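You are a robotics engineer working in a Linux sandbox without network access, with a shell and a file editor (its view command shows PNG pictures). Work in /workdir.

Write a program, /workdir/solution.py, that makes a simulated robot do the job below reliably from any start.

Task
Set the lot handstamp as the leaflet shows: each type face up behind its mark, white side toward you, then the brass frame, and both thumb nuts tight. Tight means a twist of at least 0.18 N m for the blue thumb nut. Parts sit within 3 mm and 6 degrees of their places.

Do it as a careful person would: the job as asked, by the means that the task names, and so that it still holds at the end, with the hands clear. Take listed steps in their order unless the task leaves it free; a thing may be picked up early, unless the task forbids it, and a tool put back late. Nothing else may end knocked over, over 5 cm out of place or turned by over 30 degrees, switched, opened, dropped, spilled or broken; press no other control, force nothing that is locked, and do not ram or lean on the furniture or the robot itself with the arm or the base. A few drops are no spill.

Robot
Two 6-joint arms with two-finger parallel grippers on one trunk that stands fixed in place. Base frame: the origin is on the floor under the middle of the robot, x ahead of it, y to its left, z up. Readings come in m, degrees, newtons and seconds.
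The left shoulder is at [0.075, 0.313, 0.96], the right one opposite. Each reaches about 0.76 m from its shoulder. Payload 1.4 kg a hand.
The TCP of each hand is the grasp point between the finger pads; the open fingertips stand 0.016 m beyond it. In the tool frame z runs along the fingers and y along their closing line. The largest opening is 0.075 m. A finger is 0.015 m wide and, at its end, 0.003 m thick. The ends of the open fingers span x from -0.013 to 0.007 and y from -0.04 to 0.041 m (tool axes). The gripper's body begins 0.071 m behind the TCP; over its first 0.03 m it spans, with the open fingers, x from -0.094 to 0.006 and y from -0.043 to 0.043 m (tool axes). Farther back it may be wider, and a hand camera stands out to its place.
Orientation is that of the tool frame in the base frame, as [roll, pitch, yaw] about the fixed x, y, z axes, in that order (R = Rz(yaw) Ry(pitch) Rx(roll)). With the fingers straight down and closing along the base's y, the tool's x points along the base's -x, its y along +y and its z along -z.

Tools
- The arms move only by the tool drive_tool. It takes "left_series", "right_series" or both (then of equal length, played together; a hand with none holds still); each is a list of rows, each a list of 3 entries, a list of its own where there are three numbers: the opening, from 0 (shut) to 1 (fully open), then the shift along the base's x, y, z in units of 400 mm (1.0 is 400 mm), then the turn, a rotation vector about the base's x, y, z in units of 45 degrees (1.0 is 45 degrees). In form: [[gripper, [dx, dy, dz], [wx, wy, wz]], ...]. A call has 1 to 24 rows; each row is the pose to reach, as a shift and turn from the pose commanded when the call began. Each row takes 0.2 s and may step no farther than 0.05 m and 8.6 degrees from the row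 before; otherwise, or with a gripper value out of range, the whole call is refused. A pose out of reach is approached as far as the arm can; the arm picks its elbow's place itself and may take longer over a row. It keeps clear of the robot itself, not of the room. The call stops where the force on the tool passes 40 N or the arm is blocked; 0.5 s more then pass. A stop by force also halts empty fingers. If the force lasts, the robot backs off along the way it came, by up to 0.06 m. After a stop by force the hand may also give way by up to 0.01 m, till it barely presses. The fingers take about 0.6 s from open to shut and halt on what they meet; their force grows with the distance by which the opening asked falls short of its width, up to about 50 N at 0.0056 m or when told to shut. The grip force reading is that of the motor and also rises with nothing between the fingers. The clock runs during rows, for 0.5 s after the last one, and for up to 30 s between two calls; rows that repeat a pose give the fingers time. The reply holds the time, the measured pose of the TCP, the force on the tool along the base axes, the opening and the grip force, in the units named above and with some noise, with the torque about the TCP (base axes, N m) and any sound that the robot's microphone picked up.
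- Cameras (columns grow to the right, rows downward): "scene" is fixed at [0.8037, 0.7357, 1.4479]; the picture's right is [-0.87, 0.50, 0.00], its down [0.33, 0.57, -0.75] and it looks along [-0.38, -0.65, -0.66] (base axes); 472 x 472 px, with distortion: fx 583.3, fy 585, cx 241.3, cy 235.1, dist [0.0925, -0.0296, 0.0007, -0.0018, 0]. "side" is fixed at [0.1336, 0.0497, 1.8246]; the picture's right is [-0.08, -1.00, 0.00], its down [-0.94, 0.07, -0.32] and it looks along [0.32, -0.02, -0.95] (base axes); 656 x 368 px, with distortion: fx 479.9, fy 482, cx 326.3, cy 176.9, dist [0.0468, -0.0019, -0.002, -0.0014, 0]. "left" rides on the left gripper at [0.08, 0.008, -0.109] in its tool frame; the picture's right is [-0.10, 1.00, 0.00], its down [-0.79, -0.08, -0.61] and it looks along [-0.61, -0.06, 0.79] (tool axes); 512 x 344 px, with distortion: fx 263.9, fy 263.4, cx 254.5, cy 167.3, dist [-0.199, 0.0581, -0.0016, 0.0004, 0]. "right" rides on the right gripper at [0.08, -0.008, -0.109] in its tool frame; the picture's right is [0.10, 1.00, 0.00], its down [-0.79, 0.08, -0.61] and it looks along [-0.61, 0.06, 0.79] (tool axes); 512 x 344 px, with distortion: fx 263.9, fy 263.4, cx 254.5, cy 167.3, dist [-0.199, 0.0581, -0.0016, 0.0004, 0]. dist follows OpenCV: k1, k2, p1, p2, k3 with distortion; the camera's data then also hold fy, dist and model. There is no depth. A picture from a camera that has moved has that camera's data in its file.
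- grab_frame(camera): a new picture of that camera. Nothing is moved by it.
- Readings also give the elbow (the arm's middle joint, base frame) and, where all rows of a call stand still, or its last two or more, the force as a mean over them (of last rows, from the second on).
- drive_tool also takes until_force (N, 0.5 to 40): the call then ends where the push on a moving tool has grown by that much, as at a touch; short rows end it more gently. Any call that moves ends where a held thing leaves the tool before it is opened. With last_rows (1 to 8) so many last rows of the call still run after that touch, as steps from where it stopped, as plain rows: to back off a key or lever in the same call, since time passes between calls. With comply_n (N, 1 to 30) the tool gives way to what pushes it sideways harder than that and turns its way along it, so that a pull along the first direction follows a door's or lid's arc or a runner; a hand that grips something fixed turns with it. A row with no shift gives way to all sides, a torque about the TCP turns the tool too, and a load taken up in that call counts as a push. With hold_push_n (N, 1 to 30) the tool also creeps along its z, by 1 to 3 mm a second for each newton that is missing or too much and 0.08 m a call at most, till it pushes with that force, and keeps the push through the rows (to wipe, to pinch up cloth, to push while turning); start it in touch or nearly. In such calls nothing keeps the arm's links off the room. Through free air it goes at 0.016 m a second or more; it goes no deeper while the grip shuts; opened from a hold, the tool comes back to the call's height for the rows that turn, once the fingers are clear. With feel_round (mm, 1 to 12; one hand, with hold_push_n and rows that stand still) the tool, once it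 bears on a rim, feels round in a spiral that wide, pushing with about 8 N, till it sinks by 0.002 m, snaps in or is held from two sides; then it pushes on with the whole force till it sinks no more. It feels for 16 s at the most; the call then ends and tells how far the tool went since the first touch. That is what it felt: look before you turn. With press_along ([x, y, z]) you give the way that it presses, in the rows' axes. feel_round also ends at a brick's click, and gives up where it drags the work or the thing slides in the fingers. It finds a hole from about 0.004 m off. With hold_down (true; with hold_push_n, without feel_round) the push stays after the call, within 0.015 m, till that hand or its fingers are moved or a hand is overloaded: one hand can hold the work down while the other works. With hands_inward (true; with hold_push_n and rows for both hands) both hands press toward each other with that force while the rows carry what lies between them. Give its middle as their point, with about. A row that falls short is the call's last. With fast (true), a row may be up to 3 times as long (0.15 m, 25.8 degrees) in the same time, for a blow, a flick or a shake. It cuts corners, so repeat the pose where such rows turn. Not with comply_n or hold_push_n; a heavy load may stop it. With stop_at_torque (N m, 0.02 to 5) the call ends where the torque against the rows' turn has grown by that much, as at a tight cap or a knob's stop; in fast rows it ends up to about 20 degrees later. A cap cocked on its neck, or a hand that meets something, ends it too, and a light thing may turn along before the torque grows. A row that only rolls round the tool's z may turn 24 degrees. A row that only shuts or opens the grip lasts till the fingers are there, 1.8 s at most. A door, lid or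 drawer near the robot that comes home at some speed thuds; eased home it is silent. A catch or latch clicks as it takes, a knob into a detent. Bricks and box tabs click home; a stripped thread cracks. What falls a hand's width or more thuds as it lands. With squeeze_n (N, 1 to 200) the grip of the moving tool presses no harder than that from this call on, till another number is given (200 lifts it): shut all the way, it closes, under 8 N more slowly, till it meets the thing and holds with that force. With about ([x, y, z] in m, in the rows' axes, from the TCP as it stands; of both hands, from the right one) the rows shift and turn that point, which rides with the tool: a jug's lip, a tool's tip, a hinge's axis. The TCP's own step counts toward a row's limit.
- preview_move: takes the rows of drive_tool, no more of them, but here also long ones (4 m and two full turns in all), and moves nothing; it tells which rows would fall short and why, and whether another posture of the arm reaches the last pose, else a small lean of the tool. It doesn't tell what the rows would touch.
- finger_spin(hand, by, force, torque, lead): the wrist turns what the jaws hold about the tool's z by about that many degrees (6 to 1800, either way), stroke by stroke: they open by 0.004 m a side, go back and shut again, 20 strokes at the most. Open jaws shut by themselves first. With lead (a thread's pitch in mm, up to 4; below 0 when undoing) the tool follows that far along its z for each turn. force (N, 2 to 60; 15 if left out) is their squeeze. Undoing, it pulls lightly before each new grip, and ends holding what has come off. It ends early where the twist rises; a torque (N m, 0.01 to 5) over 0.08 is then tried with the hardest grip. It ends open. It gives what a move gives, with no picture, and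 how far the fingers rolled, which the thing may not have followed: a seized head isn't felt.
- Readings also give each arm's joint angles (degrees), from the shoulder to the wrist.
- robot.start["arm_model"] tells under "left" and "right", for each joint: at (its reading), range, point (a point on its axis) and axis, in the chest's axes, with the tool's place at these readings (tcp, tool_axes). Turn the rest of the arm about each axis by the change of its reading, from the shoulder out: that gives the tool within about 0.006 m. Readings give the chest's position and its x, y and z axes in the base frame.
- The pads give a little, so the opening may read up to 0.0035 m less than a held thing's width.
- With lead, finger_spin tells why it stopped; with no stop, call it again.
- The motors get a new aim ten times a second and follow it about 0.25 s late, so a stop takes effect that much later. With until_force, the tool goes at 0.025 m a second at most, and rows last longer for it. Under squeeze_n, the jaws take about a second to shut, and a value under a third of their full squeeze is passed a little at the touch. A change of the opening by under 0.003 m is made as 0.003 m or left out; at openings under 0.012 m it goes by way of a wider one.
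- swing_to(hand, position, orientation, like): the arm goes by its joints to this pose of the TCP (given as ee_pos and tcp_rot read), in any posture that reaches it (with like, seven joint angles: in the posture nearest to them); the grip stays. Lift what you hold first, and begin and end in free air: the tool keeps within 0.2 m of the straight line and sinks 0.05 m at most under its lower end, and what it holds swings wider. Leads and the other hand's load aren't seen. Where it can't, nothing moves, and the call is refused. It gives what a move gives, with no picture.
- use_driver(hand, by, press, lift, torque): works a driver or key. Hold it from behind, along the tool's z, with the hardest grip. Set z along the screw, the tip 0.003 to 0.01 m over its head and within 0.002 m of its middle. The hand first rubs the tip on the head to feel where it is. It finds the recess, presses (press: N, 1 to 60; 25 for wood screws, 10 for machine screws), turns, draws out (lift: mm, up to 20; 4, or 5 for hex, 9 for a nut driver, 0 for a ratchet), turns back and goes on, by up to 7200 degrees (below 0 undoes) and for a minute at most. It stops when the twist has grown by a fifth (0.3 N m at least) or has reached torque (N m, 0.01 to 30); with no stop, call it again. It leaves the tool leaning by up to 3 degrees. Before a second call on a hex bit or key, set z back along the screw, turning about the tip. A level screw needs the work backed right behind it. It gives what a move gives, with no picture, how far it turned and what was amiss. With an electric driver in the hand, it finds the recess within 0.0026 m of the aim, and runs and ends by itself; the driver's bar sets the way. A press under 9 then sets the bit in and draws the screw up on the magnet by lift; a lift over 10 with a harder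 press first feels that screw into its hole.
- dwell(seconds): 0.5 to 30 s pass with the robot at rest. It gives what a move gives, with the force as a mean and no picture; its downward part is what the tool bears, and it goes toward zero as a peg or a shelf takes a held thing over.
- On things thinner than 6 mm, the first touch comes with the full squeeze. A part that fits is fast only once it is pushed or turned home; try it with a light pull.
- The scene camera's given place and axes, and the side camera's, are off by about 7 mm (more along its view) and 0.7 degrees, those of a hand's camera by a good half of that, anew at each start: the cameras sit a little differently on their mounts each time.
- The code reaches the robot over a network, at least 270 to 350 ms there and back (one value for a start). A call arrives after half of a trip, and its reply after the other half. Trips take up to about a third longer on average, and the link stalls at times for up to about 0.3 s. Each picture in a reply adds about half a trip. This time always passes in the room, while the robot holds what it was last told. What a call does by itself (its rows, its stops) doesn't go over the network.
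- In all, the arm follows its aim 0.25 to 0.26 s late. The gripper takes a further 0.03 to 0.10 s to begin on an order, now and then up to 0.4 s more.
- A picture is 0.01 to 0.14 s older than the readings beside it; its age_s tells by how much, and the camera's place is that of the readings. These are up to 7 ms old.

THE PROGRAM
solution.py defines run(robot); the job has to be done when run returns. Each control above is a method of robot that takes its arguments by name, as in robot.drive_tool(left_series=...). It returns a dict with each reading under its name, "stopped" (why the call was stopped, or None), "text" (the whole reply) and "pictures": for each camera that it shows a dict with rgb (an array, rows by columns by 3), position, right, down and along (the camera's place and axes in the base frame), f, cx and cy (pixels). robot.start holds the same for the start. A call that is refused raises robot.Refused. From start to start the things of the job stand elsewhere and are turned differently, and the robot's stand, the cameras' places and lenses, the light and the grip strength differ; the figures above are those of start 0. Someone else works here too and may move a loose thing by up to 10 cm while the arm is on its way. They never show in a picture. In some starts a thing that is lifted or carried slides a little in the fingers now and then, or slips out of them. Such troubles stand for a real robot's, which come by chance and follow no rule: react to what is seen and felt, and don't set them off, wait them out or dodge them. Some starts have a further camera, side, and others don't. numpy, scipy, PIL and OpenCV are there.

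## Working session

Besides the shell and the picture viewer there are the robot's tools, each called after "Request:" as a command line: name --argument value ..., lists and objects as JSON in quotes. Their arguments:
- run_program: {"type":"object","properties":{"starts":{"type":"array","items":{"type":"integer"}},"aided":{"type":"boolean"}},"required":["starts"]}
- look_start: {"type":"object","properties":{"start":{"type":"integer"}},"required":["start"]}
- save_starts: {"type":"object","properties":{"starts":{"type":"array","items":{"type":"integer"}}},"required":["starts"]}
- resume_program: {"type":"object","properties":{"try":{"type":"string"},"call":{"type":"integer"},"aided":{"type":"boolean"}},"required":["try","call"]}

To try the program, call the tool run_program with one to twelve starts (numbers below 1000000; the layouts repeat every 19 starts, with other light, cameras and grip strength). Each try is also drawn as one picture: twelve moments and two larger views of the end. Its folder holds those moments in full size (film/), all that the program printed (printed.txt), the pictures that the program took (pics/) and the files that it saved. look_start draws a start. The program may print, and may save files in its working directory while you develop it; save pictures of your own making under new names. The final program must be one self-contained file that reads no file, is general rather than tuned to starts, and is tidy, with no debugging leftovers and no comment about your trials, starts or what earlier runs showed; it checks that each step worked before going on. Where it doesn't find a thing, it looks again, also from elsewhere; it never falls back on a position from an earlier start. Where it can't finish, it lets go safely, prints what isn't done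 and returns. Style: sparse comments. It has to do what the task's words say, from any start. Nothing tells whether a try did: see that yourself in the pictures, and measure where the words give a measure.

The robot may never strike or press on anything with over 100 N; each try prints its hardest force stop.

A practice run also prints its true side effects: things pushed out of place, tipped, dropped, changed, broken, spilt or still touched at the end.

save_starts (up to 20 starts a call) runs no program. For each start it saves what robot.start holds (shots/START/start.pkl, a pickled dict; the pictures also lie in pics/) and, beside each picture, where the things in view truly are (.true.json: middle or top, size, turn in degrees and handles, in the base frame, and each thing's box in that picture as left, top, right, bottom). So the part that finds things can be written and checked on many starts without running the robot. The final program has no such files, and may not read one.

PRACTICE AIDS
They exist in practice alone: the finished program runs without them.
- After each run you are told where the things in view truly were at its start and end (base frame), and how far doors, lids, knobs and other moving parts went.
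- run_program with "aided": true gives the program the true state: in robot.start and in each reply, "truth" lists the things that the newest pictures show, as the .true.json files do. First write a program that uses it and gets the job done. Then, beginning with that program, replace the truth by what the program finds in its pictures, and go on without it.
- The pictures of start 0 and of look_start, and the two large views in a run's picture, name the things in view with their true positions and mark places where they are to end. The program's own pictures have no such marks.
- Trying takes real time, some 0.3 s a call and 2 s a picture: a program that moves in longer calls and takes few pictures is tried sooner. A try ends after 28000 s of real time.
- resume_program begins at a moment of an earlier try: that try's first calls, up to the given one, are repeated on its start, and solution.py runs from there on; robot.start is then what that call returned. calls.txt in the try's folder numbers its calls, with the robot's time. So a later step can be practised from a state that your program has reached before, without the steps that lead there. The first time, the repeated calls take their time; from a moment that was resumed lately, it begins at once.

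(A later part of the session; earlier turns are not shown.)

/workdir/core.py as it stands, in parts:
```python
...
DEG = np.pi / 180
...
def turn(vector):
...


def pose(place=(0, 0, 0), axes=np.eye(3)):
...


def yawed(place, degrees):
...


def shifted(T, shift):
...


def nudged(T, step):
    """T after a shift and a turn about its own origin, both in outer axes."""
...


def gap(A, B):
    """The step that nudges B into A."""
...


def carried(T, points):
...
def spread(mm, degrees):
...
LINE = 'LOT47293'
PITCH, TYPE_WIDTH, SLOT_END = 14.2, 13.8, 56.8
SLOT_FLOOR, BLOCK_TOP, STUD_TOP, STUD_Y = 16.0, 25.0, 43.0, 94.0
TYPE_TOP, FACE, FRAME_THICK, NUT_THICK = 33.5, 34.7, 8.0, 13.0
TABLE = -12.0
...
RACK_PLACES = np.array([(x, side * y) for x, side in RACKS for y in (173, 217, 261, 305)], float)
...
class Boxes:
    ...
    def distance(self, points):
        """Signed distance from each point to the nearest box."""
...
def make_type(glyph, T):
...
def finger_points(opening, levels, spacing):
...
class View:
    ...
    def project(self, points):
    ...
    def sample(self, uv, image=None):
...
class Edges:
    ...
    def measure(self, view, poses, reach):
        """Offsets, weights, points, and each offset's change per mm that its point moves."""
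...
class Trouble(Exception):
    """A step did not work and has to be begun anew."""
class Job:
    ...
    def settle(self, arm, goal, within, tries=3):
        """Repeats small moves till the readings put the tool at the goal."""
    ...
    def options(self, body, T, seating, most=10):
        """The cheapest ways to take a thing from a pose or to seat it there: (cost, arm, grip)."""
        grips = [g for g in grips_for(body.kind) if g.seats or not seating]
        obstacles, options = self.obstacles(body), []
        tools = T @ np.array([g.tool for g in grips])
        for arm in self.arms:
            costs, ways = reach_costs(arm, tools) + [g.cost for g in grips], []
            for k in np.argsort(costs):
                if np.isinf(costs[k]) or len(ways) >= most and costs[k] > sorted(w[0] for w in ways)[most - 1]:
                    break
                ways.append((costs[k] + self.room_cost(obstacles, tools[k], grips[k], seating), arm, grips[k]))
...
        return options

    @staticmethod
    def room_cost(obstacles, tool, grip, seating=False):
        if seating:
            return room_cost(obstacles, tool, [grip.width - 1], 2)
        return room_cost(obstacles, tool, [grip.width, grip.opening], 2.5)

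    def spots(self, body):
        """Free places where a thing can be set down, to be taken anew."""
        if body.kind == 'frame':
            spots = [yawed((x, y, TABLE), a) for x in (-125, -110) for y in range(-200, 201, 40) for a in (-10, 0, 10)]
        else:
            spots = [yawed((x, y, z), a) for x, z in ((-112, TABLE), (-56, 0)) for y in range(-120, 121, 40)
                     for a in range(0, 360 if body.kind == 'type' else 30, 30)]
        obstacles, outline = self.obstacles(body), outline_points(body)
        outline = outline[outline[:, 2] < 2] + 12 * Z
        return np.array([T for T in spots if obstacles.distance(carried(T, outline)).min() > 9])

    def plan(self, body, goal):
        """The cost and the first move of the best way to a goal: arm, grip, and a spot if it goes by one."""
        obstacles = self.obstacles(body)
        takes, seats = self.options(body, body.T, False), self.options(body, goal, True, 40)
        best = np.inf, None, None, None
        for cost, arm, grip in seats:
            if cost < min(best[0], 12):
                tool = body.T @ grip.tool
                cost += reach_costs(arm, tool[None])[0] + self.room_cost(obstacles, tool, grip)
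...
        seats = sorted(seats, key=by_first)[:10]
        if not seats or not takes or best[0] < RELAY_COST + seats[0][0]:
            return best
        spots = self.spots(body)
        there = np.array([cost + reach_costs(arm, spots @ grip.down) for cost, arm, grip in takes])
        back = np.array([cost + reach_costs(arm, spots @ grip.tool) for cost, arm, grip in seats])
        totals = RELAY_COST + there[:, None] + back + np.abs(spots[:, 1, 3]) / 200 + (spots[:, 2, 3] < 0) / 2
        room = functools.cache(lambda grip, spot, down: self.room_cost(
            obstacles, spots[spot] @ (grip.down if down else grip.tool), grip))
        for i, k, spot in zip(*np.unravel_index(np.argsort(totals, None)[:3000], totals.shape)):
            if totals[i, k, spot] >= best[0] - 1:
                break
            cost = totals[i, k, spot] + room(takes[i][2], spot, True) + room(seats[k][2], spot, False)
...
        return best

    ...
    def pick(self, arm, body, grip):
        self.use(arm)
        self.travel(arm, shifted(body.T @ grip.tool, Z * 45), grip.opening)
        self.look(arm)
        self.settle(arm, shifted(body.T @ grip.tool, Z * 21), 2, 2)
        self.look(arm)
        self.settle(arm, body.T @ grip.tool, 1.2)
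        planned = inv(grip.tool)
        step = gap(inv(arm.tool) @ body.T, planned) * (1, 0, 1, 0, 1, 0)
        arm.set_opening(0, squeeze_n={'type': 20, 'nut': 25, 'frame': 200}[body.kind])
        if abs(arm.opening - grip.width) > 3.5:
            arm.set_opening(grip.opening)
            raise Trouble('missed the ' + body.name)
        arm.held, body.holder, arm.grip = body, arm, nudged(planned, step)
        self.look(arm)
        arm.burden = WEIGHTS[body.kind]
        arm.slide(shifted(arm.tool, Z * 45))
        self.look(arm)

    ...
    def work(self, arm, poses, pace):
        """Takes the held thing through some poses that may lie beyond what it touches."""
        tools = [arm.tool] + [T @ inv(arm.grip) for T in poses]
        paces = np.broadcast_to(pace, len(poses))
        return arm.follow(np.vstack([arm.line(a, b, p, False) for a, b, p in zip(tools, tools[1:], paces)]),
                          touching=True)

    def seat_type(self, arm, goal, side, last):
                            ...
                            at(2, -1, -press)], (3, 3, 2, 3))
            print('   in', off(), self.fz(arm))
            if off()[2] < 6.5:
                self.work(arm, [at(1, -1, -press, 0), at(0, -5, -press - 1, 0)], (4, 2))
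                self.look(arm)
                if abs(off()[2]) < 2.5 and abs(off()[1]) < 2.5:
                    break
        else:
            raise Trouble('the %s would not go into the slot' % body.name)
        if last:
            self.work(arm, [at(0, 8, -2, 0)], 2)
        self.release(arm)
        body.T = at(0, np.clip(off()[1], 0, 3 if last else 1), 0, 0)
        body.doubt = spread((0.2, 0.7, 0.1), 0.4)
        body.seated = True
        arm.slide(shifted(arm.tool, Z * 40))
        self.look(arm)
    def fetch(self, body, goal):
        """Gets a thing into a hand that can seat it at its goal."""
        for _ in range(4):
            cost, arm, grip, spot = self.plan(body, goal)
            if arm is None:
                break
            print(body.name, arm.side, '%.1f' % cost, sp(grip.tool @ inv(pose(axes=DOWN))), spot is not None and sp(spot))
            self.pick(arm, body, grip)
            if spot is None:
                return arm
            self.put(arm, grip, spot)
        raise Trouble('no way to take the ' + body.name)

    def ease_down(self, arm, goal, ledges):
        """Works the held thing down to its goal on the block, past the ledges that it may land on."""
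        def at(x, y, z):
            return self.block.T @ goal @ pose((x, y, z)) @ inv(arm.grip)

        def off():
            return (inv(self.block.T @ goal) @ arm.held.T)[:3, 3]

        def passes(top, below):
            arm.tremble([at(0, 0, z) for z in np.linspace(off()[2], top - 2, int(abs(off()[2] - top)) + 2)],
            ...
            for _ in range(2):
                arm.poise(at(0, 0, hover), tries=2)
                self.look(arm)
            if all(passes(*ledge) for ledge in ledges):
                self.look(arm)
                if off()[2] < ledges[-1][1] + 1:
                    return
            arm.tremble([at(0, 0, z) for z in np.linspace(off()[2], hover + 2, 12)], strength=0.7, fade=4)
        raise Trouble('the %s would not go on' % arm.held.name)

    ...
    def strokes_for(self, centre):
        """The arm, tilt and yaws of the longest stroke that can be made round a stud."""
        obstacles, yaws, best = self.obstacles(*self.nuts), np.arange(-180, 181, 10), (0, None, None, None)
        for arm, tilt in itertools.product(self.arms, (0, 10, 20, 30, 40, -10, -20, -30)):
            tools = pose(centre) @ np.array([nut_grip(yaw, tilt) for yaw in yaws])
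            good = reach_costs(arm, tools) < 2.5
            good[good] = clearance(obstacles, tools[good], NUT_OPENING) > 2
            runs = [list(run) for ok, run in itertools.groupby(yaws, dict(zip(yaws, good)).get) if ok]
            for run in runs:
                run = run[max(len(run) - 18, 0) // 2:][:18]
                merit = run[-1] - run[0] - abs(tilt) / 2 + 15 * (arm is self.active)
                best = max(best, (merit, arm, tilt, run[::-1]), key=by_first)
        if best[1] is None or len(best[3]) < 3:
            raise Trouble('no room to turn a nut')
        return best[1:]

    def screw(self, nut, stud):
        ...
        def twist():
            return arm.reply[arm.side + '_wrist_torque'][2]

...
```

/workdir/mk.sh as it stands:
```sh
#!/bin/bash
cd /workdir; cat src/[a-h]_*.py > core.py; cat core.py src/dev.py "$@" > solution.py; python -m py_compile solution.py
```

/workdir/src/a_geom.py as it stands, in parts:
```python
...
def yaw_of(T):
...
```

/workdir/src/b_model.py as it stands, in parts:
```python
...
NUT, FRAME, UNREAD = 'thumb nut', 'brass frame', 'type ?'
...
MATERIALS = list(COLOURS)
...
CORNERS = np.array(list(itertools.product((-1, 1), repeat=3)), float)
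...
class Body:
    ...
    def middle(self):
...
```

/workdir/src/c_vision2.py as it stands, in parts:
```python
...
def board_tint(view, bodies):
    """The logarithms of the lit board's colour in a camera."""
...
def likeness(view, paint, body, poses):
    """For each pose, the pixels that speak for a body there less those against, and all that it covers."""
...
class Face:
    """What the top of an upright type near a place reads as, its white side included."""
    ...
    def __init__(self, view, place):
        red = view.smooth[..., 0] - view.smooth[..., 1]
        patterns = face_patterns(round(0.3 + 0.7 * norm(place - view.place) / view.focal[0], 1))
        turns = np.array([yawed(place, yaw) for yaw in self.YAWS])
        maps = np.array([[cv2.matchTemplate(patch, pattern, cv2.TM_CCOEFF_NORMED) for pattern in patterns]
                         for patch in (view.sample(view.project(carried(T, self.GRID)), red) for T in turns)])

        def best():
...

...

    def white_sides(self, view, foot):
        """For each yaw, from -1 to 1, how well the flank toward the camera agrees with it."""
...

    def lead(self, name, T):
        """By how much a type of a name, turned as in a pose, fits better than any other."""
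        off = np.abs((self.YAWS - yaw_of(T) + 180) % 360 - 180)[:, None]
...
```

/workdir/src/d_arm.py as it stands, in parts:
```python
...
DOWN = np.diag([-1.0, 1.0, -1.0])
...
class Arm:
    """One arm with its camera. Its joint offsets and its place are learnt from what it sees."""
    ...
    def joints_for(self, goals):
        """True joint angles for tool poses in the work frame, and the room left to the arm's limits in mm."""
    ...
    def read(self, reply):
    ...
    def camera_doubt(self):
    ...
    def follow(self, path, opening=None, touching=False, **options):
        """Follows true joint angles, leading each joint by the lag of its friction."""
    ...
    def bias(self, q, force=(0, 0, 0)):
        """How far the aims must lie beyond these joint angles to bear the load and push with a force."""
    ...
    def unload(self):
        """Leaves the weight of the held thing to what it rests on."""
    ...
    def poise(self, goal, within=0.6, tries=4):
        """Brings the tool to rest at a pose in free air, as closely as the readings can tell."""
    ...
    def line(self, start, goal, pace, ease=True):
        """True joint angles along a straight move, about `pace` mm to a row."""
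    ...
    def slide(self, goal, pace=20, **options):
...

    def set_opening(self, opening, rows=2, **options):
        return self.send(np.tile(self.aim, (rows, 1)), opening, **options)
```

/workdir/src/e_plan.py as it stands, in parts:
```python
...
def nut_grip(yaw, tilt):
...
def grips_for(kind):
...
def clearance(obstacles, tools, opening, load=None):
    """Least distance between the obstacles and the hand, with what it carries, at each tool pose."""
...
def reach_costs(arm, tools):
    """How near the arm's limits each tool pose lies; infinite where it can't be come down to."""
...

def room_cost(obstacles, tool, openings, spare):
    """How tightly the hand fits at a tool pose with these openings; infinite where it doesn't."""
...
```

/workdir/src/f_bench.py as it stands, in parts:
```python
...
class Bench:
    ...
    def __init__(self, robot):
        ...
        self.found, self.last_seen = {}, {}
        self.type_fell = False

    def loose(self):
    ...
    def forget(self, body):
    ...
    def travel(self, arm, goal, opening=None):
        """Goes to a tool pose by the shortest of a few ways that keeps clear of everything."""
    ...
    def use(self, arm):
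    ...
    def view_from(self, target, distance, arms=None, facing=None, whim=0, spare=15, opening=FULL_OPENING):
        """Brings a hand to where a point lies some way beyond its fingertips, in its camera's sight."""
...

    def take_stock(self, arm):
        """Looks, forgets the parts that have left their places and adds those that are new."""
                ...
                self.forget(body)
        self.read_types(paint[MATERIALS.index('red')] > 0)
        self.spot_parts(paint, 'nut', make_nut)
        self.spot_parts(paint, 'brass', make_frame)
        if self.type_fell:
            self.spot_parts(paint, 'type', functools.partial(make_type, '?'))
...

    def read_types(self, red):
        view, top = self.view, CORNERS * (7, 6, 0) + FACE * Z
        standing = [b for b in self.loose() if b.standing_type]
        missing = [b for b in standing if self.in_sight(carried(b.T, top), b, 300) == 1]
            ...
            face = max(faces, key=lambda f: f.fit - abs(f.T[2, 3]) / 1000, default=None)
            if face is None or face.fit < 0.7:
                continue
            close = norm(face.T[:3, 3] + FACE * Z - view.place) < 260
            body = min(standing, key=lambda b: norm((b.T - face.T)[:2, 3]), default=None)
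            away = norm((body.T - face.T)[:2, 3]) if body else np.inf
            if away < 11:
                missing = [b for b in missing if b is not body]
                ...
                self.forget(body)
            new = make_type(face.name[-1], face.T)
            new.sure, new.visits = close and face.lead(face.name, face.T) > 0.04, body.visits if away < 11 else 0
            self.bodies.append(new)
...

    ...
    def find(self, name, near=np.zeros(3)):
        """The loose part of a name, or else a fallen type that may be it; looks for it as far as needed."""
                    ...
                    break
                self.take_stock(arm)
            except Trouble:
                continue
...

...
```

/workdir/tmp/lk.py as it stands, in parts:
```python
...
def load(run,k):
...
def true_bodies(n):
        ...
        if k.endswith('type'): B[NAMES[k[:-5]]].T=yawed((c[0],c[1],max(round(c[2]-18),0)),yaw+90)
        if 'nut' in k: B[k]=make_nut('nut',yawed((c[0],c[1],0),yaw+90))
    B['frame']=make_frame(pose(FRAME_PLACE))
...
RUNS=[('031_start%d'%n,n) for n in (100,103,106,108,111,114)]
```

```bash
cd /workdir; python - <<'E'
s=open('src/f_bench.py').read()
s=s.replace("        self.type_fell = False\n","")
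s=s.replace("def take_stock(self, arm):","def take_stock(self, arm, fallen_types=False):").replace("if self.type_fell:","if fallen_types:")
s=s.replace("""                self.take_stock(arm)
            except Trouble:""","""                self.take_stock(arm, kin == 'type' and not (doubtful and doubtful[0].standing_type))
            except Trouble:""")
open('src/f_bench.py','w').write(s)
s=open('src/c_vision2.py').read()
a=s.index("        turns = np.array([yawed(place, yaw) for yaw in self.YAWS])"); b=s.index("    def white_sides")
s=s[:a]+'''        self.turns = np.array([yawed(place, yaw) for yaw in self.YAWS])
        self.maps = np.array([[cv2.matchTemplate(patch, pattern, cv2.TM_CCOEFF_NORMED) for pattern in patterns]
                              for patch in (view.sample(view.project(carried(T, self.GRID)), red) for T in self.turns)])
        self.fits = self.maps.max((2, 3))
        self.fits += 0.05 * self.white_sides(view, self.best()[2][:3, 3])[:, None]
        self.name, self.fit, self.T = self.best()

    def best(self, allowed=True):
        """The name, fit and pose of the type that fits best."""
        k, g = np.unravel_index(np.where(allowed, self.fits, -1).argmax(), self.fits.shape)
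        shift = 0.4 * (np.array(np.unravel_index(self.maps[k, g].argmax(), self.maps.shape[2:])) - 10)
        return str(self.NAMES[g]), self.maps[k, g].max(), self.turns[k] @ pose((*shift, -FACE))

    def like(self, name, T, degrees):
        return (self.NAMES == name) & (np.abs((self.YAWS - yaw_of(T) + 180) % 360 - 180) < degrees)[:, None]

    def lead(self, name, T):
        """By how much a type of a name, turned as in a pose, fits better than any other."""
        return self.fits[self.like(name, T, 9)].max(initial=0) - self.fits[~self.like(name, T, 40)].max()

'''+s[b:s.index("\n    def lead",b)]
open('src/c_vision2.py','w').write(s)
E
cat > src/g_job.py <<'E'


# ---------------------------------------------------------------- handling

RELAY_COST, DETOUR_COST = 6, 40
SQUEEZES = {'type': 20, 'nut': 25, 'frame': 200}
WEIGHTS = {'type': 0, 'nut': 0, 'frame': 4.4}


class Handler(Bench):
    """Takes parts, passes them on and sets them down."""

    def options(self, body, T, seating, most=10):
        """The cheapest ways to take a thing from a pose or to seat it there: (cost, arm, grip)."""
        grips = [g for g in grips_for(body.kind) if g.seats or not seating]
        obstacles, options = self.obstacles(body), []
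        tools = T @ np.array([g.tool for g in grips])
        for arm in self.arms:
            costs, ways = reach_costs(arm, tools) + [g.cost for g in grips], []
            for k in np.argsort(costs):
                if np.isinf(costs[k]) or len(ways) >= most and costs[k] > sorted(w[0] for w in ways)[most - 1]:
                    break
                ways.append((costs[k] + room_cost(obstacles, tools[k], grips[k], seating), arm, grips[k]))
            options += sorted((w for w in ways if np.isfinite(w[0])), key=by_first)[:most]
        return sorted(options, key=by_first)

    def spots(self, body):
        """Free places where a thing can be set down, to be taken anew."""
        if body.kind == 'frame':
            spots = [yawed((x, y, TABLE), a) for x in (-125, -110) for y in range(-200, 201, 40) for a in (-10, 0, 10)]
        else:
            spots = [yawed((x, y, z), a) for x, z in ((-112, TABLE), (-56, 0)) for y in range(-120, 121, 40)
                     for a in range(0, 360 if body.kind == 'type' else 30, 30)]
        obstacles, outline = self.obstacles(body), body.outline[body.outline[:, 2] < 2] + 12 * Z
        return np.array([T for T in spots if obstacles.distance(carried(T, outline)).min() > 9])

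    def relay(self, body, takes, seats, best=(np.inf, None, None, None)):
        """The best way by a spot, if it beats `best`. Where one spot won't do, it leads toward the middle."""
        obstacles, spots = self.obstacles(body), self.spots(body)
        there = np.array([cost + reach_costs(arm, spots @ grip.down) for cost, arm, grip in takes])
        back = np.array([cost + reach_costs(arm, spots @ grip.tool) for cost, arm, grip in seats]
                        + [DETOUR_COST + np.abs(yaw_of(spots)) / 15 + np.abs(spots[:, 1, 3]) / 20])
        totals = RELAY_COST + there[:, None] + back + np.abs(spots[:, 1, 3]) / 200 + (spots[:, 2, 3] < 0) / 2

        @functools.cache
        def room(grip, spot, down):
            return room_cost(obstacles, spots[spot] @ (grip.down if down else grip.tool), grip)

        for i, k, spot in zip(*np.unravel_index(np.argsort(totals, None), totals.shape)):
            if not totals[i, k, spot] < best[0] - 1:
                break
            cost = totals[i, k, spot] + room(takes[i][2], spot, True)
            if cost < best[0] and k < len(seats):
                cost += room(seats[k][2], spot, False)
            best = min(best, (cost, *takes[i][1:], spots[spot]), key=by_first)
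        return best

    def plan(self, body, goal):
        """The cost and the first move of the best way to a goal: arm, grip, and a spot if it goes by one."""
        obstacles = self.obstacles(body)
        takes, seats = self.options(body, body.T, False), self.options(body, goal, True, 40)
        best = np.inf, None, None, None
        for cost, arm, grip in seats:
            if cost < min(best[0], 12):
                tool = body.T @ grip.tool
                cost += reach_costs(arm, tool[None])[0] + room_cost(obstacles, tool, grip)
                best = min(best, (cost, arm, grip, None), key=by_first)
        if not seats or not takes or best[0] < RELAY_COST + seats[0][0]:
            return best
        return self.relay(body, takes, seats[:10], best)

    def pick(self, arm, body, grip):
        self.use(arm)
        self.travel(arm, shifted(body.T @ grip.tool, Z * 45), grip.opening)
        share = 0
        for height, within in ((21, 2), (0, 1.2)):
            self.take_stock(arm)
            share = max(share, self.found.get(body, (0, 0))[1])
            if body not in self.bodies or height == 0 and share < 0.45:
                body.sure = False
                raise Trouble('the %s is not where it was' % body.name)
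            if np.isinf(room_cost(self.obstacles(body), body.T @ grip.tool, grip)):
                raise Trouble('no room for the fingers at the ' + body.name)
            arm.settle(shifted(body.T @ grip.tool, Z * height), within)
        step = gap(inv(arm.tool) @ body.T, inv(grip.tool)) * (1, 0, 1, 0, 1, 0)
        arm.set_opening(0, may_stop=True, squeeze_n=SQUEEZES[body.kind])
        if not -4.5 < arm.opening - grip.width < 2.5:
            arm.set_opening(grip.opening)
            self.forget(body)
            raise Trouble('missed the ' + body.name)
        arm.held, body.holder, arm.way, arm.grip = body, arm, grip, nudged(inv(grip.tool), step)
        self.look(arm)
        arm.burden = WEIGHTS[body.kind]
        arm.slide(shifted(arm.tool, Z * 45))
        self.look(arm)

    def put(self, arm, spot):
        body = arm.held

        def resting():
            tool = spot @ arm.way.down @ inv(arm.grip @ arm.way.tool)
            lowest = np.vstack([carried(arm.grip, body.outline), finger_points(arm.opening, [17], 5)])
            return shifted(tool, Z * (spot[2, 3] - carried(tool, lowest)[:, 2].min()))

        self.travel(arm, shifted(resting(), Z * 35))
        self.take_stock(arm)
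        arm.slide(shifted(resting(), Z * 5))
        arm.slide(shifted(resting(), -Z), 3, touching=True)
        self.release(arm, 14)
        body.T = nudged(spot, gap(body.T, spot) * (1, 1, 0, 0, 0, 1))
        body.doubt = spread((2, 2, 0.3), (0.5, 0.5, 3))
        body.sure, body.visits = body.name != UNREAD, 0
        arm.slide(shifted(arm.tool, Z * 45))
        self.take_stock(arm)

    @staticmethod
    def release(arm, extra):
        if arm.burden:
            arm.unload()
        arm.held.holder = None
        arm.held = None
        arm.set_opening(arm.opening + extra)

    def fetch(self, name, goal):
        """Gets a part into a hand that can seat it at its goal."""
        for _ in range(5):
            body = self.find(name, goal[:3, 3])
            _, arm, grip, spot = self.plan(body, goal)
            if arm is None:
                body.sure = False
                break
            self.pick(arm, body, grip)
            if spot is None:
                return arm
            self.put(arm, spot)
        raise Trouble('no way to take the ' + name)

    def set_aside(self, arm):
        spot = self.relay(arm.held, [(0, arm, arm.way)], [])[3]
        if spot is None:
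            raise Trouble('nowhere to put the ' + arm.held.name)
        self.put(arm, spot)

    def clear_hand(self):
        """Brings the working hand up and empty."""
        arm = self.active
        if arm.held:
            arm.set_opening(0, 3, may_stop=True)
            if arm.opening < arm.way.width - 6:
                self.forget(arm.held)
                arm.held, arm.burden = None, 0
        if not arm.held and arm.asked == 0:
            arm.set_opening(arm.opening + 12)
        if arm.tool[2, 3] < 90:
            arm.slide(shifted(arm.tool, Z * 40))
        if arm.held:
            self.look(arm)
            self.set_aside(arm)

    def persist(self, step, *arguments, tries=8):
        """Repeats a step till it works."""
        for attempt in range(tries):
            try:
                if attempt:
                    self.clear_hand()
                return step(*arguments)
            except (Trouble, self.robot.Refused) as trouble:
                print('Trouble:', trouble)
                if attempt == tries - 1:
                    raise

    def work(self, arm, poses, pace):
        """Takes the held thing through some poses that may lie beyond what it touches."""
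        tools = [arm.tool] + [T @ inv(arm.grip) for T in poses]
        paces = np.broadcast_to(pace, len(poses))
        arm.follow(np.vstack([arm.line(a, b, p, False) for a, b, p in zip(tools, tools[1:], paces)]), touching=True)

    def ease_down(self, arm, goal, ledges):
        """Works the held thing down to its goal on the block, past the ledges that it may land on."""
        def at(x, y, z):
            return self.block.T @ goal @ pose((x, y, z)) @ inv(arm.grip)

        def off():
            return (inv(self.block.T @ goal) @ arm.held.T)[:3, 3]

        def passes(top, below):
            arm.tremble([at(0, 0, z) for z in np.linspace(off()[2], top - 2, int(abs(off()[2] - top)) + 2)],
                        strength=0.8, fade=4)
            centre, rows = np.zeros(2), np.arange(18)
            for radius in (0, 1.3, 2.2, 3, 1.7):
                if off()[2] < below:
                    break
                angles = rows * 0.5 + self.rng.uniform(0, 2 * np.pi)
                ring = radius * np.interp(rows, (0, 3, 15, 17), (0, 1, 1, 0)) * [np.cos(angles), np.sin(angles)]
                push = np.minimum(rows / 3, 1) * (2 + 0.3 * arm.burden)
                arm.tremble([at(*xy, top - 2) for xy in centre + ring.T], -push[:, None] * Z, 0.8, 5)
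                centre = np.clip(centre - 0.6 * off()[:2], -3, 3)
            return off()[2] < below

        hover = ledges[0][0] + 7
        self.travel(arm, at(0, 0, hover + 16))
        self.look(arm)
        for _ in range(6):
            for _ in range(2):
                arm.poise(at(0, 0, hover), tries=2)
                self.look(arm)
            if all(passes(*ledge) for ledge in ledges):
                self.look(arm)
                if off()[2] < ledges[-1][1] + 1:
                    return
            arm.tremble([at(0, 0, z) for z in np.linspace(off()[2], hover + 2, 12)], strength=0.7, fade=4)
        raise Trouble('the %s would not go on' % arm.held.name)


# --------------------------------------------------------------------- job

NUT_OPENING, THREAD, TIGHT = 42, 1.0, 0.45
NUT_SEAT = BLOCK_TOP + FRAME_THICK


class Job(Handler):
    def __init__(self, robot):
        super().__init__(robot)
        self.side, self.line, self.frame, self.nuts, self.tight = 1, [], None, {}, set()

    def slot_place(self, count, side):
        """The pose of a type in a row that is packed from the slot's end toward -side."""
        return self.block.T @ pose((0, side * ((count + 0.5) * TYPE_WIDTH - SLOT_END), SLOT_FLOOR))

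    def choose_side(self):
        """Chooses the end of the slot to begin at."""
        types, costs = {glyph: self.find('type ' + glyph) for glyph in LINE}, {}
        for side in (1, -1):
            poses, costs[side] = {body: body.T for body in types.values()}, 0
            for count, glyph in enumerate(LINE[::side]):
                costs[side] += min(self.plan(types[glyph], self.slot_place(count, side))[0], 100)
                types[glyph].T = self.slot_place(count, side)
            for body, T in poses.items():
                body.T = T
        self.side = min(costs, key=costs.get)

    def set_type(self):
        """Sets the next type down along its neighbour."""
        count, side = len(self.line), self.side

        def at(x, y, z, tip=4):
            return self.slot_place(count, side) @ pose((x, side * y, z), turn(Y * tip * DEG))

        def off():
            return (inv(at(0, 0, 0, 0)) @ body.T)[:3, 3] * (1, side, 1)

        arm = self.fetch('type ' + LINE[::side][count], at(0, 0, 0, 0))
        body, last = arm.held, count == len(LINE) - 1
        self.travel(arm, at(-2, 5, 44) @ inv(arm.grip))
        self.look(arm)
        for more in range(5):
            arm.settle(at(-2, 4, 17) @ inv(arm.grip), 1.5, 2)
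            self.look(arm)
            along, press = -0.5 - more, -2 - more
            self.work(arm, [at(-2.5, along, 14), at(-2.5, along, 6), at(6 + more, along, 5), at(2, -1, press)], (3, 3, 2, 3))
            if off()[2] < 6.5:
                self.work(arm, [at(1, -1, press, 0), at(0, -5, press - 1, 0)], (4, 2))
                self.look(arm)
                if abs(off()[2]) < 2.5 and abs(off()[1]) < 2.5:
                    break
        else:
            raise Trouble('the %s would not go into the slot' % body.name)
        if last:
            self.work(arm, [at(0, 8, -2, 0)], 2)
        self.release(arm, 9)
        body.T = at(0, np.clip(off()[1], 0, 3 if last else 1), 0, 0)
        body.doubt, body.seated = spread((0.2, 0.7, 0.1), 0.4), True
        arm.slide(shifted(arm.tool, Z * 40))
        if not (self.look(arm) and self.offset(body) is not None) and self.offsets([body])[0] is None:
            self.forget(body)
            raise Trouble('the %s does not sit right' % body.name)
        self.line.append(body)

    def offset(self, body, lead=-0.03):
        """How far along the slot the last picture shows a type from its mark; None unless it sits right."""
        mark = self.block.T @ pose((0, (LINE.index(body.name[-1]) - 3.5) * PITCH, SLOT_FLOOR))
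        face = Face(self.view, body.T[:3, 3] + FACE * Z)
        _, fit, T = face.best(face.like(body.name, mark, 20))
        off = gap(inv(mark) @ T, pose())
        if fit > 0.7 and face.lead(body.name, mark) > lead and abs(off[0]) < 1.8 and abs(off[1]) < 4.5:
            body.T = mark @ pose(off[1] * Y)
            return off[1]

    def offsets(self, types):
        """The offsets of some seated types, from as many views from the front as it takes."""
        offsets = [None] * len(types)
        for whim in (0, 4, 8):
            unread = [body for body, offset in zip(types, offsets) if offset is None]
            if unread and self.look(self.view_from(np.mean([b.middle for b in unread], 0) + 12 * Z, 50, facing=0, whim=whim)):
                offsets = [self.offset(body, 0.02) if offset is None else offset for body, offset in zip(types, offsets)]
        return offsets

    def take_back(self):
        """Takes the last type out of the line again."""
        body = self.line.pop()
        body.seated, body.sure = False, True
        takes = self.options(body, body.T, True)
        if not takes:
            raise Trouble('no way to take the ' + body.name)
        self.pick(takes[0][1], body, takes[0][2])
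        self.set_aside(self.active)
        body.sure = False

    def set_line(self):
        self.persist(self.choose_side)
        for _ in range(3):
            while len(self.line) < len(LINE):
                self.persist(self.set_type)
            offsets = self.persist(self.offsets, self.line)
            if None not in offsets:
                return
            while len(self.line) > offsets.index(None):
                self.take_back()
        raise Trouble('the line does not read right')

    def set_frame(self):
        goal = pose(Z * BLOCK_TOP)
        arm = self.fetch(FRAME, self.block.T @ goal)
        frame = arm.held
        self.ease_down(arm, goal, [(24.5, 21), (18, 14.5), (0, 2.5)])
        self.release(arm, 10)
        frame.T, frame.doubt, frame.seated = self.block.T @ goal, spread((0.7, 0.7, 1), (0.5, 0.5, 0.4)), True
        self.block.doubt = spread((1, 1, 0.05), (0.02, 0.02, 0.4))
        for body in self.line:
            body.doubt = spread((0.7, 1.5, 0.1), 0.4)
        arm.slide(shifted(arm.tool, Z * 45))
        for whim in (0, 4, 8):
            if self.look(arm) and self.found.get(frame, (0, 0))[1] > 0.55:
                if np.abs(carried(inv(self.block.T @ goal) @ frame.T, frame.outline) - frame.outline).max() < 2.5:
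                    self.frame = frame
                    return
            arm = self.view_from(frame.middle, 80, whim=whim)
        self.forget(frame)
        raise Trouble('the frame does not lie flat on the block')

    def spread_line(self):
        """Shares the slot's play out, so that no type is left far from its mark."""
        for _ in range(4):
            offsets = self.offsets(self.line)
            if None in offsets:
                raise Trouble('the line does not read right')
            worst = max(offsets, key=abs)
            if abs(worst) < 2:
                return
            body = sorted(self.line, key=lambda b: worst * b.T[1, 3])[2]
            obstacles, grips = self.obstacles(*self.line), [g for g in grips_for('type') if g.seats]
            tools = shifted(body.T, 2 * Z) @ np.array([g.tool for g in grips])
            cost, arm, tool = min(((cost + grip.cost + room_cost(obstacles, tool, grip), arm, tool) for arm in self.arms
                                   for cost, grip, tool in zip(reach_costs(arm, tools), grips, tools)), key=by_first)
            if np.isinf(cost):
                raise Trouble('no way to shift the types')
            self.use(arm)
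            self.travel(arm, shifted(tool, Z * 30), 30)
            self.look(arm)
            arm.settle(tool, 1.2)
            arm.set_opening(0, squeeze_n=10)
            arm.slide(shifted(arm.tool, -8 * np.sign(worst) * Y), 2, touching=True, may_stop=True)
            arm.set_opening(26)
            arm.slide(shifted(arm.tool, Z * 35))
        raise Trouble('a type stays too far from its mark')

    def start_nut(self, stud):
        goal = pose((0, stud, STUD_TOP))
        arm = self.fetch(NUT, shifted(self.block.T @ goal, -4 * Z))
        nut = arm.held
        self.ease_down(arm, goal, [(0, -2.6)])
        self.release(arm, 16)
        nut.T, nut.doubt, nut.seated = shifted(self.block.T @ goal, Z * -3.8), spread((0.7, 0.7, 1), 0.3), True
        self.nuts[stud] = nut
        arm.slide(shifted(arm.tool, Z * 30))

    def strokes_for(self, centre):
        """The arm, tilt and yaws of the longest stroke that can be made round a stud."""
        obstacles, yaws, best = self.obstacles(*self.nuts.values()), np.arange(-180, 181, 10), (0, None)
        for arm, tilt in itertools.product(self.arms, (0, 10, 20, 30, 40, -10, -20, -30)):
            tools = pose(centre) @ np.array([nut_grip(yaw, tilt) for yaw in yaws])
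            good = reach_costs(arm, tools) < 2.5
            good[good] = clearance(obstacles, tools[good], NUT_OPENING) > 2
            for run in (list(run) for ok, run in itertools.groupby(yaws, dict(zip(yaws, good)).get) if ok):
                run = run[max(len(run) - 18, 0) // 2:][:18]
                merit = run[-1] - run[0] - abs(tilt) / 2 + 15 * (arm is self.active)
                if len(run) > 2:
                    best = max(best, (merit, arm, tilt, run[-1], run[0]), key=by_first)
        if best[1] is None:
            raise Trouble('no room to turn a nut')
        return best[1:]

    def fit_nut(self, stud):
        """Starts a nut on a stud, runs it down with light strokes and tightens it."""
        def seat():
            return carried(self.block.T, np.array([[0, stud, NUT_SEAT]]))[0]

        def at(yaw):
            return pose(np.r_[seat()[:2], nut.T[2, 3]]) @ nut_grip(yaw, tilt)

        def sweep(begin, end):
            return arm.joints_for(np.array([at(yaw) for yaw in np.linspace(begin, end, abs(end - begin) // 7 + 2)]))[0]

        def twist():
            return arm.reply[arm.side + '_wrist_torque'][2]

        def give_up(why):
            self.forget(self.nuts.pop(stud))
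            raise Trouble('the nut ' + why)

        def gauge():
            for _ in range(3):
                nut.doubt = spread((0.5, 0.5, 1), 0.2)
                if self.look(arm) and self.found.get(nut, (0, 0))[1] > 0.45:
                    return nut.T[2, 3] - seat()[2]
            give_up('is not on its stud')

        def tightens():
            arm.set_opening(0, 1, may_stop=True, squeeze_n=200)
            for yaw in np.arange(first - 3, max(last, first - 36) - 1, -3):
                arm.send(np.tile(arm.aim_for(at(yaw)), (2, 1)), 0, may_stop=True)
                felt = twist() - np.median(idle)
                if felt > TIGHT or arm.opening < 22 or norm(gap(arm.tool, at(yaw))[:2]) > 5:
                    break
            arm.set_opening(NUT_OPENING, 1)
            arm.follow(sweep(int(yaw), first))
            return felt > TIGHT

        if stud not in self.nuts:
            self.start_nut(stud)
        nut = self.nuts[stud]
        arm, tilt, first, last = self.strokes_for(seat())
        self.use(arm)
        self.travel(arm, shifted(at(first), Z * 30), NUT_OPENING)
        gauge()
        arm.settle(at(first), 1.2)
        idle, heights, turned = [], [gauge()], 0
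        for _ in range(int(12 * 360 / (first - last))):
            arm.set_opening(0, 1, may_stop=True, squeeze_n=10)
            slipped = not arm.follow(sweep(first, last), touching=True, may_stop=True)
            idle.append(twist())
            snug = slipped or len(idle) > 3 and idle[-1] > np.median(idle) + 0.1
            arm.set_opening(NUT_OPENING, 1)
            turned += first - last
            nut.T = shifted(nut.T, -Z * np.clip(nut.T[2, 3] - seat()[2], 0, (first - last) / 360 * THREAD))
            arm.follow(sweep(last, first))
            if snug or turned > 330:
                heights.append(gauge())
                stalled = turned > 330 and heights[-1] > heights[-2] - 0.4
                if heights[-1] < 2 and (snug or stalled) and (tightens() or tightens()):
                    self.tight.add(stud)
                    arm.slide(shifted(arm.tool, Z * 35))
                    return
                if len(heights) > 3 and heights[-1] > max(heights[-4] - 0.8, 4):
                    give_up('does not take the thread')
                turned = 0
        raise Trouble('the nut does not get tight')

    def do(self):
        self.persist(self.survey, tries=1)
        self.set_line()
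        self.persist(self.set_frame)
        self.persist(self.spread_line, tries=3)
        for stud in (STUD_Y, -STUD_Y):
            self.persist(self.fit_nut, stud)

    def leave(self):
        if self.active:
            self.persist(self.clear_hand, tries=3)
            self.persist(self.park, self.active, tries=3)

    def undone(self):
        missing = ['type ' + glyph for glyph in LINE[::self.side][len(self.line):]]
        return missing + [FRAME] * (self.frame is None) + ['%d tight nuts' % (2 - len(self.tight))] * (len(self.tight) < 2)


def run(robot):
    job = Job(robot)
    for stage in (job.do, job.leave):
        try:
            stage()
        except (Trouble, robot.Refused) as trouble:
            print('Stopped:', trouble)
    print('Not done: ' + ', '.join(job.undone()) if job.undone() else 'The handstamp is set.')
E
python - <<'E'
s=open('/workdir/src/e_plan.py').read()
a=s.index('def room_cost')
s=s[:a]+'''def room_cost(obstacles, tool, grip, seating=False):
    """How tightly the hand fits at a tool pose; infinite where it doesn't."""
    openings, spare = ([grip.width - 1], 2) if seating else ([grip.width, grip.opening], 2.5)
    free = np.array([clearance(obstacles, [tool], opening)[0] for opening in openings])
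    return np.inf if free.min() < 0.2 * spare else 4 * np.mean(np.maximum(1 - free / spare / 1.5, 0) ** 2)
'''
open('/workdir/src/e_plan.py','w').write(s)
s=open('/workdir/src/d_arm.py').read()
s=s.replace('''    def set_opening(self''','''    def settle(self, goal, within, tries=3):
        """Repeats small moves till the readings put the tool at the goal."""
        for _ in range(tries):
            self.slide(goal)
            if np.all(np.abs(gap(goal, self.tool)[:3]) < within):
                break

    def aim_for(self, tool):
        q = self.joints_for(tool)[0]
        return q - self.offsets - self.slack + self.bias(q)

    def set_opening(self''')
open('/workdir/src/d_arm.py','w').write(s)
E
cat > src/dev.py <<'E'

# ---- development harness
import pickle, time, sys, traceback, io
np.set_printoptions(precision=1, suppress=True, linewidth=170)
NAMES = {'letter l': 'L', 'letter o': 'O', 'letter t': 'T', 'letter e': 'E', 'letter f': 'F', 'figure one': '1', 'figure two': '2', 'figure three': '3', 'figure four': '4', 'figure five': '5', 'figure seven': '7', 'figure nine': '9'}
def s6(g): return '[%.1f %.1f %.1f | %.1f %.1f %.1f]' % (*g[:3], *(g[3:] / DEG))
def sp(T): return s6(gap(T, pose()))
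TRACE = []
def log(*a): TRACE.append(' '.join(map(str, a)))
_print = print
def print(*a): _print(*a); log('>>', *a)
class Proxy:
    def __init__(s, r): s.r = r; s.n = 0; s.start = r.start; s.Refused = r.Refused; s.log = []; s.last = r.start
    def __getattr__(s, k):
        f = getattr(s.r, k)
        def g(**kw):
            s.n += 1; out = f(**kw); s.last = out
            s.log.append((k, kw, {a: b for a, b in out.items() if a != 'pictures'}))
            if out.get('stopped'): log('   STOP', out['stopped'])
            for l in out.get('text', '').split('\n'):
                if 'sound' in l or 'thud' in l or 'click' in l or 'crack' in l: log('   SOUND', l)
            return out
        return g
def resume(robot, f):
    class U(pickle.Unpickler):
        def find_class(s, m, n): return globals()[n] if n in globals() and isinstance(globals()[n], type) else super().find_class(m, n)
    j, Dev.n = U(open('/workdir/runs/' + f, 'rb')).load(); j.robot = robot
    for a in j.arms: a.robot = robot
    return j
def fz(a): return 'F%s M%s o%.1f f%.0f' % (a.reply[a.side + '_contact_force'], a.reply[a.side + '_wrist_torque'], a.opening, a.reply[a.side + '_finger_force'])
def gs(g):
    R = g.tool[:3, :3]; return 'y%d t%d c%.1f' % (round(np.degrees(np.arctan2(-R[0, 1], R[1, 1]))), round(np.degrees(np.arccos(-R[2, 2]))), g.cost)
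def short(x):
    if isinstance(x, Arm): return x.side
    if isinstance(x, Body): return x.name + sp(x.T)
    if isinstance(x, Grip): return gs(x)
    if isinstance(x, np.ndarray): return sp(x) if x.shape == (4, 4) else str(x)
    if isinstance(x, (list, tuple)): return '(' + ' '.join(map(short, x)) + ')' if len(x) < 9 else '...'
    if isinstance(x, float): return '%.1f' % x
    return str(x)
class Dev(Job):
    n = 0
    def look(self, arm):
        before = arm.tool; self.edges = None; g0 = arm.grip
        pre = dict(marks=self.block.print_edges, bodies=[(b.name, b.T.copy(), b.doubt.copy(), b.holder is not None, b.seated) for b in self.bodies], tool=before, doubt=arm.camera_doubt(), mount=arm.mount, opening=arm.opening, side=arm.side, tint=arm.tint, grip=arm.grip)
        ok = super().look(arm); v = self.view; Dev.n += 1
        im = cv2.resize((255 * (v.rgb[:, :, ::-1] / 255) ** .7).astype(np.uint8), None, fx=2, fy=2, interpolation=cv2.INTER_CUBIC)
        if self.edges is not None and len(self.edges):
            e = self.edges; o, w, p, r = e.measure(v, np.array([b.T for b in e.bodies]), 2)
            for u, good in zip(v.project(p), abs(o) < 1): cv2.circle(im, tuple((((u + .5) * 2 - .5) * 16).astype(int)), 8, (0, 255, 0) if good else (255, 0, 255), -1, cv2.LINE_AA, 4)
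        cv2.imwrite('k%03d.jpg' % Dev.n, im[::-1, ::-1], [cv2.IMWRITE_JPEG_QUALITY, 85])
        pre.update(pic=dict(rgb=v.rgb, f=v.focal[0], fy=v.focal[1], cx=v.centre[0], cy=v.centre[1], dist=v.dist), T=v.T, after=[b.T.copy() for b in self.bodies], truth=self.robot.last.get('truth'))
        pickle.dump(pre, open('k%03d.pkl' % Dev.n, 'wb'))
        slid = gap(pose(-10 * Z) @ arm.grip @ inv(pose(-10 * Z) @ g0), pose()) if arm.held else None
        log('    k%03d %s t%.0f %.2f%s' % (Dev.n, arm.side[0], arm.reply['clock'], self.share, '' if ok else ' FAILED'), s6(gap(arm.tool, before)), ' '.join('%s:%d/%d' % (b.name.split()[-1], 100 * f[1], f[0]) for b, f in self.found.items() if b.kind != 'fixed' and norm(b.T[:3, 3] - arm.tool[:3, 3]) < 90 or b is self.block),
            ('held ' + sp(arm.held.T) + (' SLID ' + s6(slid) if norm(slid[:3]) > 1.5 or norm(slid[3:]) > 3 * DEG else '')) if arm.held else '')
        return ok
    def take_stock(self, arm, *a):
        before = list(self.bodies); super().take_stock(arm, *a)
        gone = [b for b in before if b not in self.bodies and (b.name != UNREAD or not b.standing_type)]; new = [b for b in self.bodies if b not in before]
        if gone or new: log('   stock', *['-' + short(b) for b in gone], *['+' + short(b) + '!' * int(b.sure) for b in new])
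    def work(self, arm, *a):
        super().work(arm, *a); log('     work', sp(inv(self.block.T) @ arm.held.T), fz(arm))
    def ck(self, name):
        r = self.robot; self.robot = None; v = self.view; self.view = self.edges = None
        for a in self.arms: a.robot = None; a.reply = {k: x for k, x in a.reply.items() if k != 'pictures'}
        pickle.dump((self, Dev.n), open(name + '.ck', 'wb')); self.robot = r; self.view = v
        for a in self.arms: a.robot = r
        log('checkpoint', name, 'call', r.n)
    def persist(self, step, *a, **k):
        self.ck('c%d' % self.robot.n); t = time.process_time()
        try: return super().persist(step, *a, **k)
        finally: log('done', step.__name__, 'clock %.0f cpu %.0f' % (self.robot.last['clock'], time.process_time() - t)); open('trace.txt', 'w').write('\n'.join(TRACE))
def traced(cls, name, show=False):
    f = getattr(cls, name)
    @functools.wraps(f)
    def g(self, *a, **k):
        if not show: log(' ', name, *map(short, a))
        out = f(self, *a, **k)
        if show: log(' ', name, *map(short, a), '->', short(out))
        return out
    setattr(Dev, name, g)
for _n in ('pick', 'put', 'view_from', 'clear_hand', 'take_back'): traced(Job, _n)
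for _n in ('offset', 'strokes_for'): traced(Job, _n, True)
_tremble, _send = Arm.tremble, Arm.send
def tremble(self, tools, forces=(0, 0, 0), *a, **k):
    out = _tremble(self, tools, forces, *a, **k)
    if self.held and len(tools) > 2: log('     tremble', 'push' if np.any(forces) else '', sp(self.held.T), fz(self))
    return out
def send(self, aims, openings, may_stop=False, **k):
    out = _send(self, aims, openings, may_stop, **k)
    if may_stop: log('     send', len(aims), sp(self.tool @ inv(pose(axes=DOWN))), fz(self))
    return out
Arm.tremble, Arm.send = tremble, send
def run(robot):
    p = Proxy(robot)
    try: main(p)
    except Exception: print(traceback.format_exc())
    open('trace.txt', 'w').write('\n'.join(TRACE))
    pickle.dump(p.log, open('log.pkl', 'wb'))
def finish(job, stage):
    for stage in (stage, job.leave):
        try: stage()
        except (Trouble, job.robot.Refused) as trouble: print('Stopped:', trouble)
    print('Not done: ' + ', '.join(job.undone()) if job.undone() else 'The handstamp is set.')
def main(robot):
    job = Dev(robot); finish(job, job.do)
import types as _t
_m = sys.modules['devmod'] = _t.ModuleType('devmod')
for _k, _v in list(globals().items()):
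    if isinstance(_v, type) and _v.__module__ == __name__: _v.__module__ = 'devmod'; setattr(_m, _k, _v)
E
cat > tmp/fake.py <<'E'
import sys,pickle,json,glob,time; sys.path.insert(0,'/workdir')
import numpy as np
exec(open('/workdir/core.py').read()+open('/workdir/src/dev.py').read())
ORG={0:(528,100),1:(528,-100),2:(428,-50),3:(528,100),4:(428,-50),5:(428,-100),6:(428,-100),7:(428,-100),8:(478,50),9:(428,-50),10:(428,0),11:(528,-100),12:(528,0),13:(528,50),14:(528,50),15:(478,0),16:(528,100),17:(478,50),18:(478,50)}
FRAME_PLACE=(115,-213,12)
class Fake:
    Refused=Exception
    def __init__(s,n): s.start=pickle.load(open(f'/workdir/shots/{n}/start.pkl','rb'))
def job(n):
    j=Job(Fake(n))
    for a in j.arms: a.base=pose(-np.array((*ORG[n%19],722.)))
    return j
E
sed -i "s/make_nut('nut',/make_nut(/" tmp/lk.py; ./mk.sh
cat > tmp/v3.py <<'E'
exec(open('/workdir/tmp/lk.py').read())
for run,n in RUNS:
    B=true_bodies(n); j=job(n); j.bodies+=[make_type('?',pose((*p,0))) for p in RACK_PLACES]
    for k in (1,2,4,5,6,7):
        v,p=load(run,k); a=j.arms[k>3]
        if k in (1,4): a.tint=board_tint(v,j.bodies); continue
        j.view=v; j.look=lambda a:True; t=time.time(); before=list(j.bodies); j.take_stock(a,True); out=[]
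        for b in j.bodies:
            if b not in before:
                tb=B[b.name[-1]] if b.standing_type else min([x for x in B.values() if x.kind==b.kind],key=lambda x:norm(x.middle-b.middle))
                e=gap(b.T,tb.T); out.append('%s%s'%(b.name.split()[-1],'!' if b.sure else '')+('' if norm(e[:3])<2 and (abs(e[5])<5*DEG or b.kind=='nut') else s6(e)))
        print(n,k,' '.join(out),'gone',[b.name for b in before if b not in j.bodies and b.name!=UNREAD],'blank',sum(b.name==UNREAD for b in j.bodies),'%.1fs'%(time.time()-t))
E
python tmp/v3.py
```

```text
100 2 E! 9! 2! 3! L! 7! 4! gone [] blank 6 3.4s
100 5 O! F! 1! T! nut nut frame[-0.3 -3.3 0.0 | 0.0 0.0 -0.1] gone [] blank 2 3.0s
100 6 ?[139.2 75.4 13.3 | -124.7 24.8 105.9] gone [] blank 3 0.9s
100 7  gone [] blank 1 2.0s
103 2 E! 2! 9! 3! L! 7! 4! ?[10.8 29.5 13.3 | 93.2 -62.9 79.1] gone [] blank 6 3.8s
103 5 O! F! 1! T! nut nut frame ?[21.2 -35.3 -5.1 | -53.0 90.1 -90.1] ?[43.3 5.9 13.3 | -13.2 -98.7 -11.2] gone [] blank 4 2.5s
103 6 L![114.3 -309.4 0.0 | 0.0 0.0 104.0] gone [] blank 4 0.9s
103 7 L![72.0 -262.5 16.0 | 0.0 0.0 92.0] ?[1.5 56.3 31.9 | -78.7 52.0 -52.0] ?[33.1 127.7 31.9 | -89.7 -8.7 8.7] ?[72.9 104.7 38.3 | -70.4 -79.6 -59.8] gone ['type L'] blank 7 3.5s
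106 2 E! 2! 9![-0.5 0.1 0.0 | 0.0 0.0 8.0] 5! 3! L! 4! 7! ?[-0.5 -39.7 6.9 | 0.3 127.1 127.1] gone [] blank 5 3.6s
106 5 O! F! 1! T! nut nut frame[-0.7 5.7 0.0 | 0.0 0.0 -0.1] gone [] blank 1 2.9s
106 6 L![115.0 -448.8 -0.0 | 0.0 0.0 112.0] gone [] blank 1 1.3s
106 7 L![113.0 -281.7 -0.0 | 0.0 0.0 112.0] gone [] blank 1 2.5s
108 2 E! 9! 2! 3! L! 7! ?[5.2 -19.9 13.3 | -110.6 -44.8 -93.9] gone [] blank 7 3.1s
108 5 O! F! 1! T! nut nut frame[0.3 13.5 0.0 | 0.0 0.0 -0.1] gone [] blank 3 2.6s
108 6 L![114.3 -309.5 0.0 | 0.0 0.0 104.0] frame[-0.6 -6.1 0.0 | 0.0 0.0 0.6] gone [] blank 3 1.3s
108 7 ?[137.8 78.5 13.3 | 61.4 -84.6 52.2] gone ['type L'] blank 4 2.7s
111 2 E! 9! 2! 3! 5! L! 7! ?[4.3 35.0 13.3 | 96.1 -60.3 81.7] ?[-8.9 -0.1 13.3 | -0.1 -99.3 -0.1] gone [] blank 7 3.8s
111 5 O! F! 1! T! nut nut frame[-2.4 7.4 0.0 | 0.0 0.0 1.4] ?[16.1 10.5 6.9 | 72.1 64.7 64.7] ?[22.0 -37.7 -5.1 | 79.4 50.3 50.3] gone [] blank 5 2.6s
111 6 ?[102.5 24.7 13.3 | 128.9 -17.4 109.5] gone [] blank 6 0.8s
111 7 4 ?[-0.2 163.6 13.3 | 87.9 -67.4 74.6] gone [] blank 6 1.8s
114 2 E! 9![-0.7 -0.3 -0.0 | 0.0 0.0 8.0] 2! 3! L! 7! ?[18.6 -5.8 13.3 | -19.9 97.8 16.9] gone [] blank 7 3.4s
114 5 O! F! 1! T! nut nut frame[-0.5 -3.8 0.0 | -0.0 -0.0 -179.1] gone [] blank 3 2.6s
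114 6  gone [] blank 3 0.6s
114 7 4 gone [] blank 2 1.7s
```

```bash
cd /workdir; python - <<'E'
s=open('src/f_bench.py').read()
s=s.replace("self.read_types(paint[MATERIALS.index('red')] > 0)","self.read_types(paint)").replace("""    def read_types(self, red):
        view, top = self.view, CORNERS * (7, 6, 0) + FACE * Z
""","""    def read_types(self, paint):
        view, red, top = self.view, paint[MATERIALS.index('red')] > 0, CORNERS * (7, 6, 0) + FACE * Z
""")
s=s.replace("""            if face is None or face.fit < 0.7:
                continue
""","""            if face is None or face.fit < 0.7:
                continue
            new = make_type(face.name[-1], face.T)
            if likeness(view, paint, new, new.T[None])[0][0] < 0:
                continue
""").replace("""            new = make_type(face.name[-1], face.T)
            new.sure,""","""            new.sure,""")
open('src/f_bench.py','w').write(s)
E
./mk.sh; sed -i 's/j.take_stock(a,True)/j.take_stock(a)/' tmp/v3.py; python tmp/v3.py | cut -c1-150
```

```text
100 2 E! 9! 2! 3! L! 7! 4! gone [] blank 6 2.7s
100 5 O! F! 1! T! nut nut frame gone [] blank 2 1.9s
100 6  gone [] blank 2 0.2s
100 7  gone [] blank 1 1.0s
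103 2 E! 2! 9! 3! L! 7! 4! gone [] blank 5 2.7s
103 5 O! F! 1! T! nut nut frame[0.4 -43.1 0.0 | 0.0 0.0 2.1] gone [] blank 1 1.9s
103 6 frame[-0.6 -2.2 0.0 | -0.0 -0.0 -179.8] gone [] blank 1 0.8s
103 7 L![72.0 -262.5 16.0 | 0.0 0.0 92.0] gone [] blank 1 2.5s
106 2 E! 2! 9![-0.5 0.1 0.0 | 0.0 0.0 8.0] 5! 3! L! 4! 7! gone [] blank 4 3.0s
106 5 O! F! 1! T! nut nut frame[-0.7 5.6 0.0 | 0.0 0.0 0.4] gone [] blank 0 2.0s
106 6  gone [] blank 0 0.6s
106 7  gone [] blank 0 1.3s
108 2 E! 9! 2! 3! L! 7! gone [] blank 6 2.0s
108 5 O! F! 1! T! nut nut frame gone [] blank 2 1.8s
108 6  gone [] blank 2 0.6s
108 7  gone [] blank 2 0.8s
111 2 E! 9! 2! 3! 5! L! 7! gone [] blank 5 2.6s
111 5 O! F! 1! T! nut nut frame[-1.2 -17.1 0.0 | 0.0 0.0 2.5] gone [] blank 1 1.9s
111 6 frame[-1.0 -0.6 0.0 | -0.0 -0.0 -178.8] gone [] blank 1 0.4s
111 7 4 gone [] blank 0 1.0s
114 2 9![-0.7 -0.3 -0.0 | 0.0 0.0 8.0] 2! 3! L! 7! gone [] blank 6 2.4s
114 5 O! F! 1! T! nut nut frame[-0.2 -2.5 0.0 | -0.0 -0.0 -179.7] gone [] blank 2 2.0s
114 6  gone [] blank 2 0.3s
114 7 4 gone [] blank 1 0.9s
```

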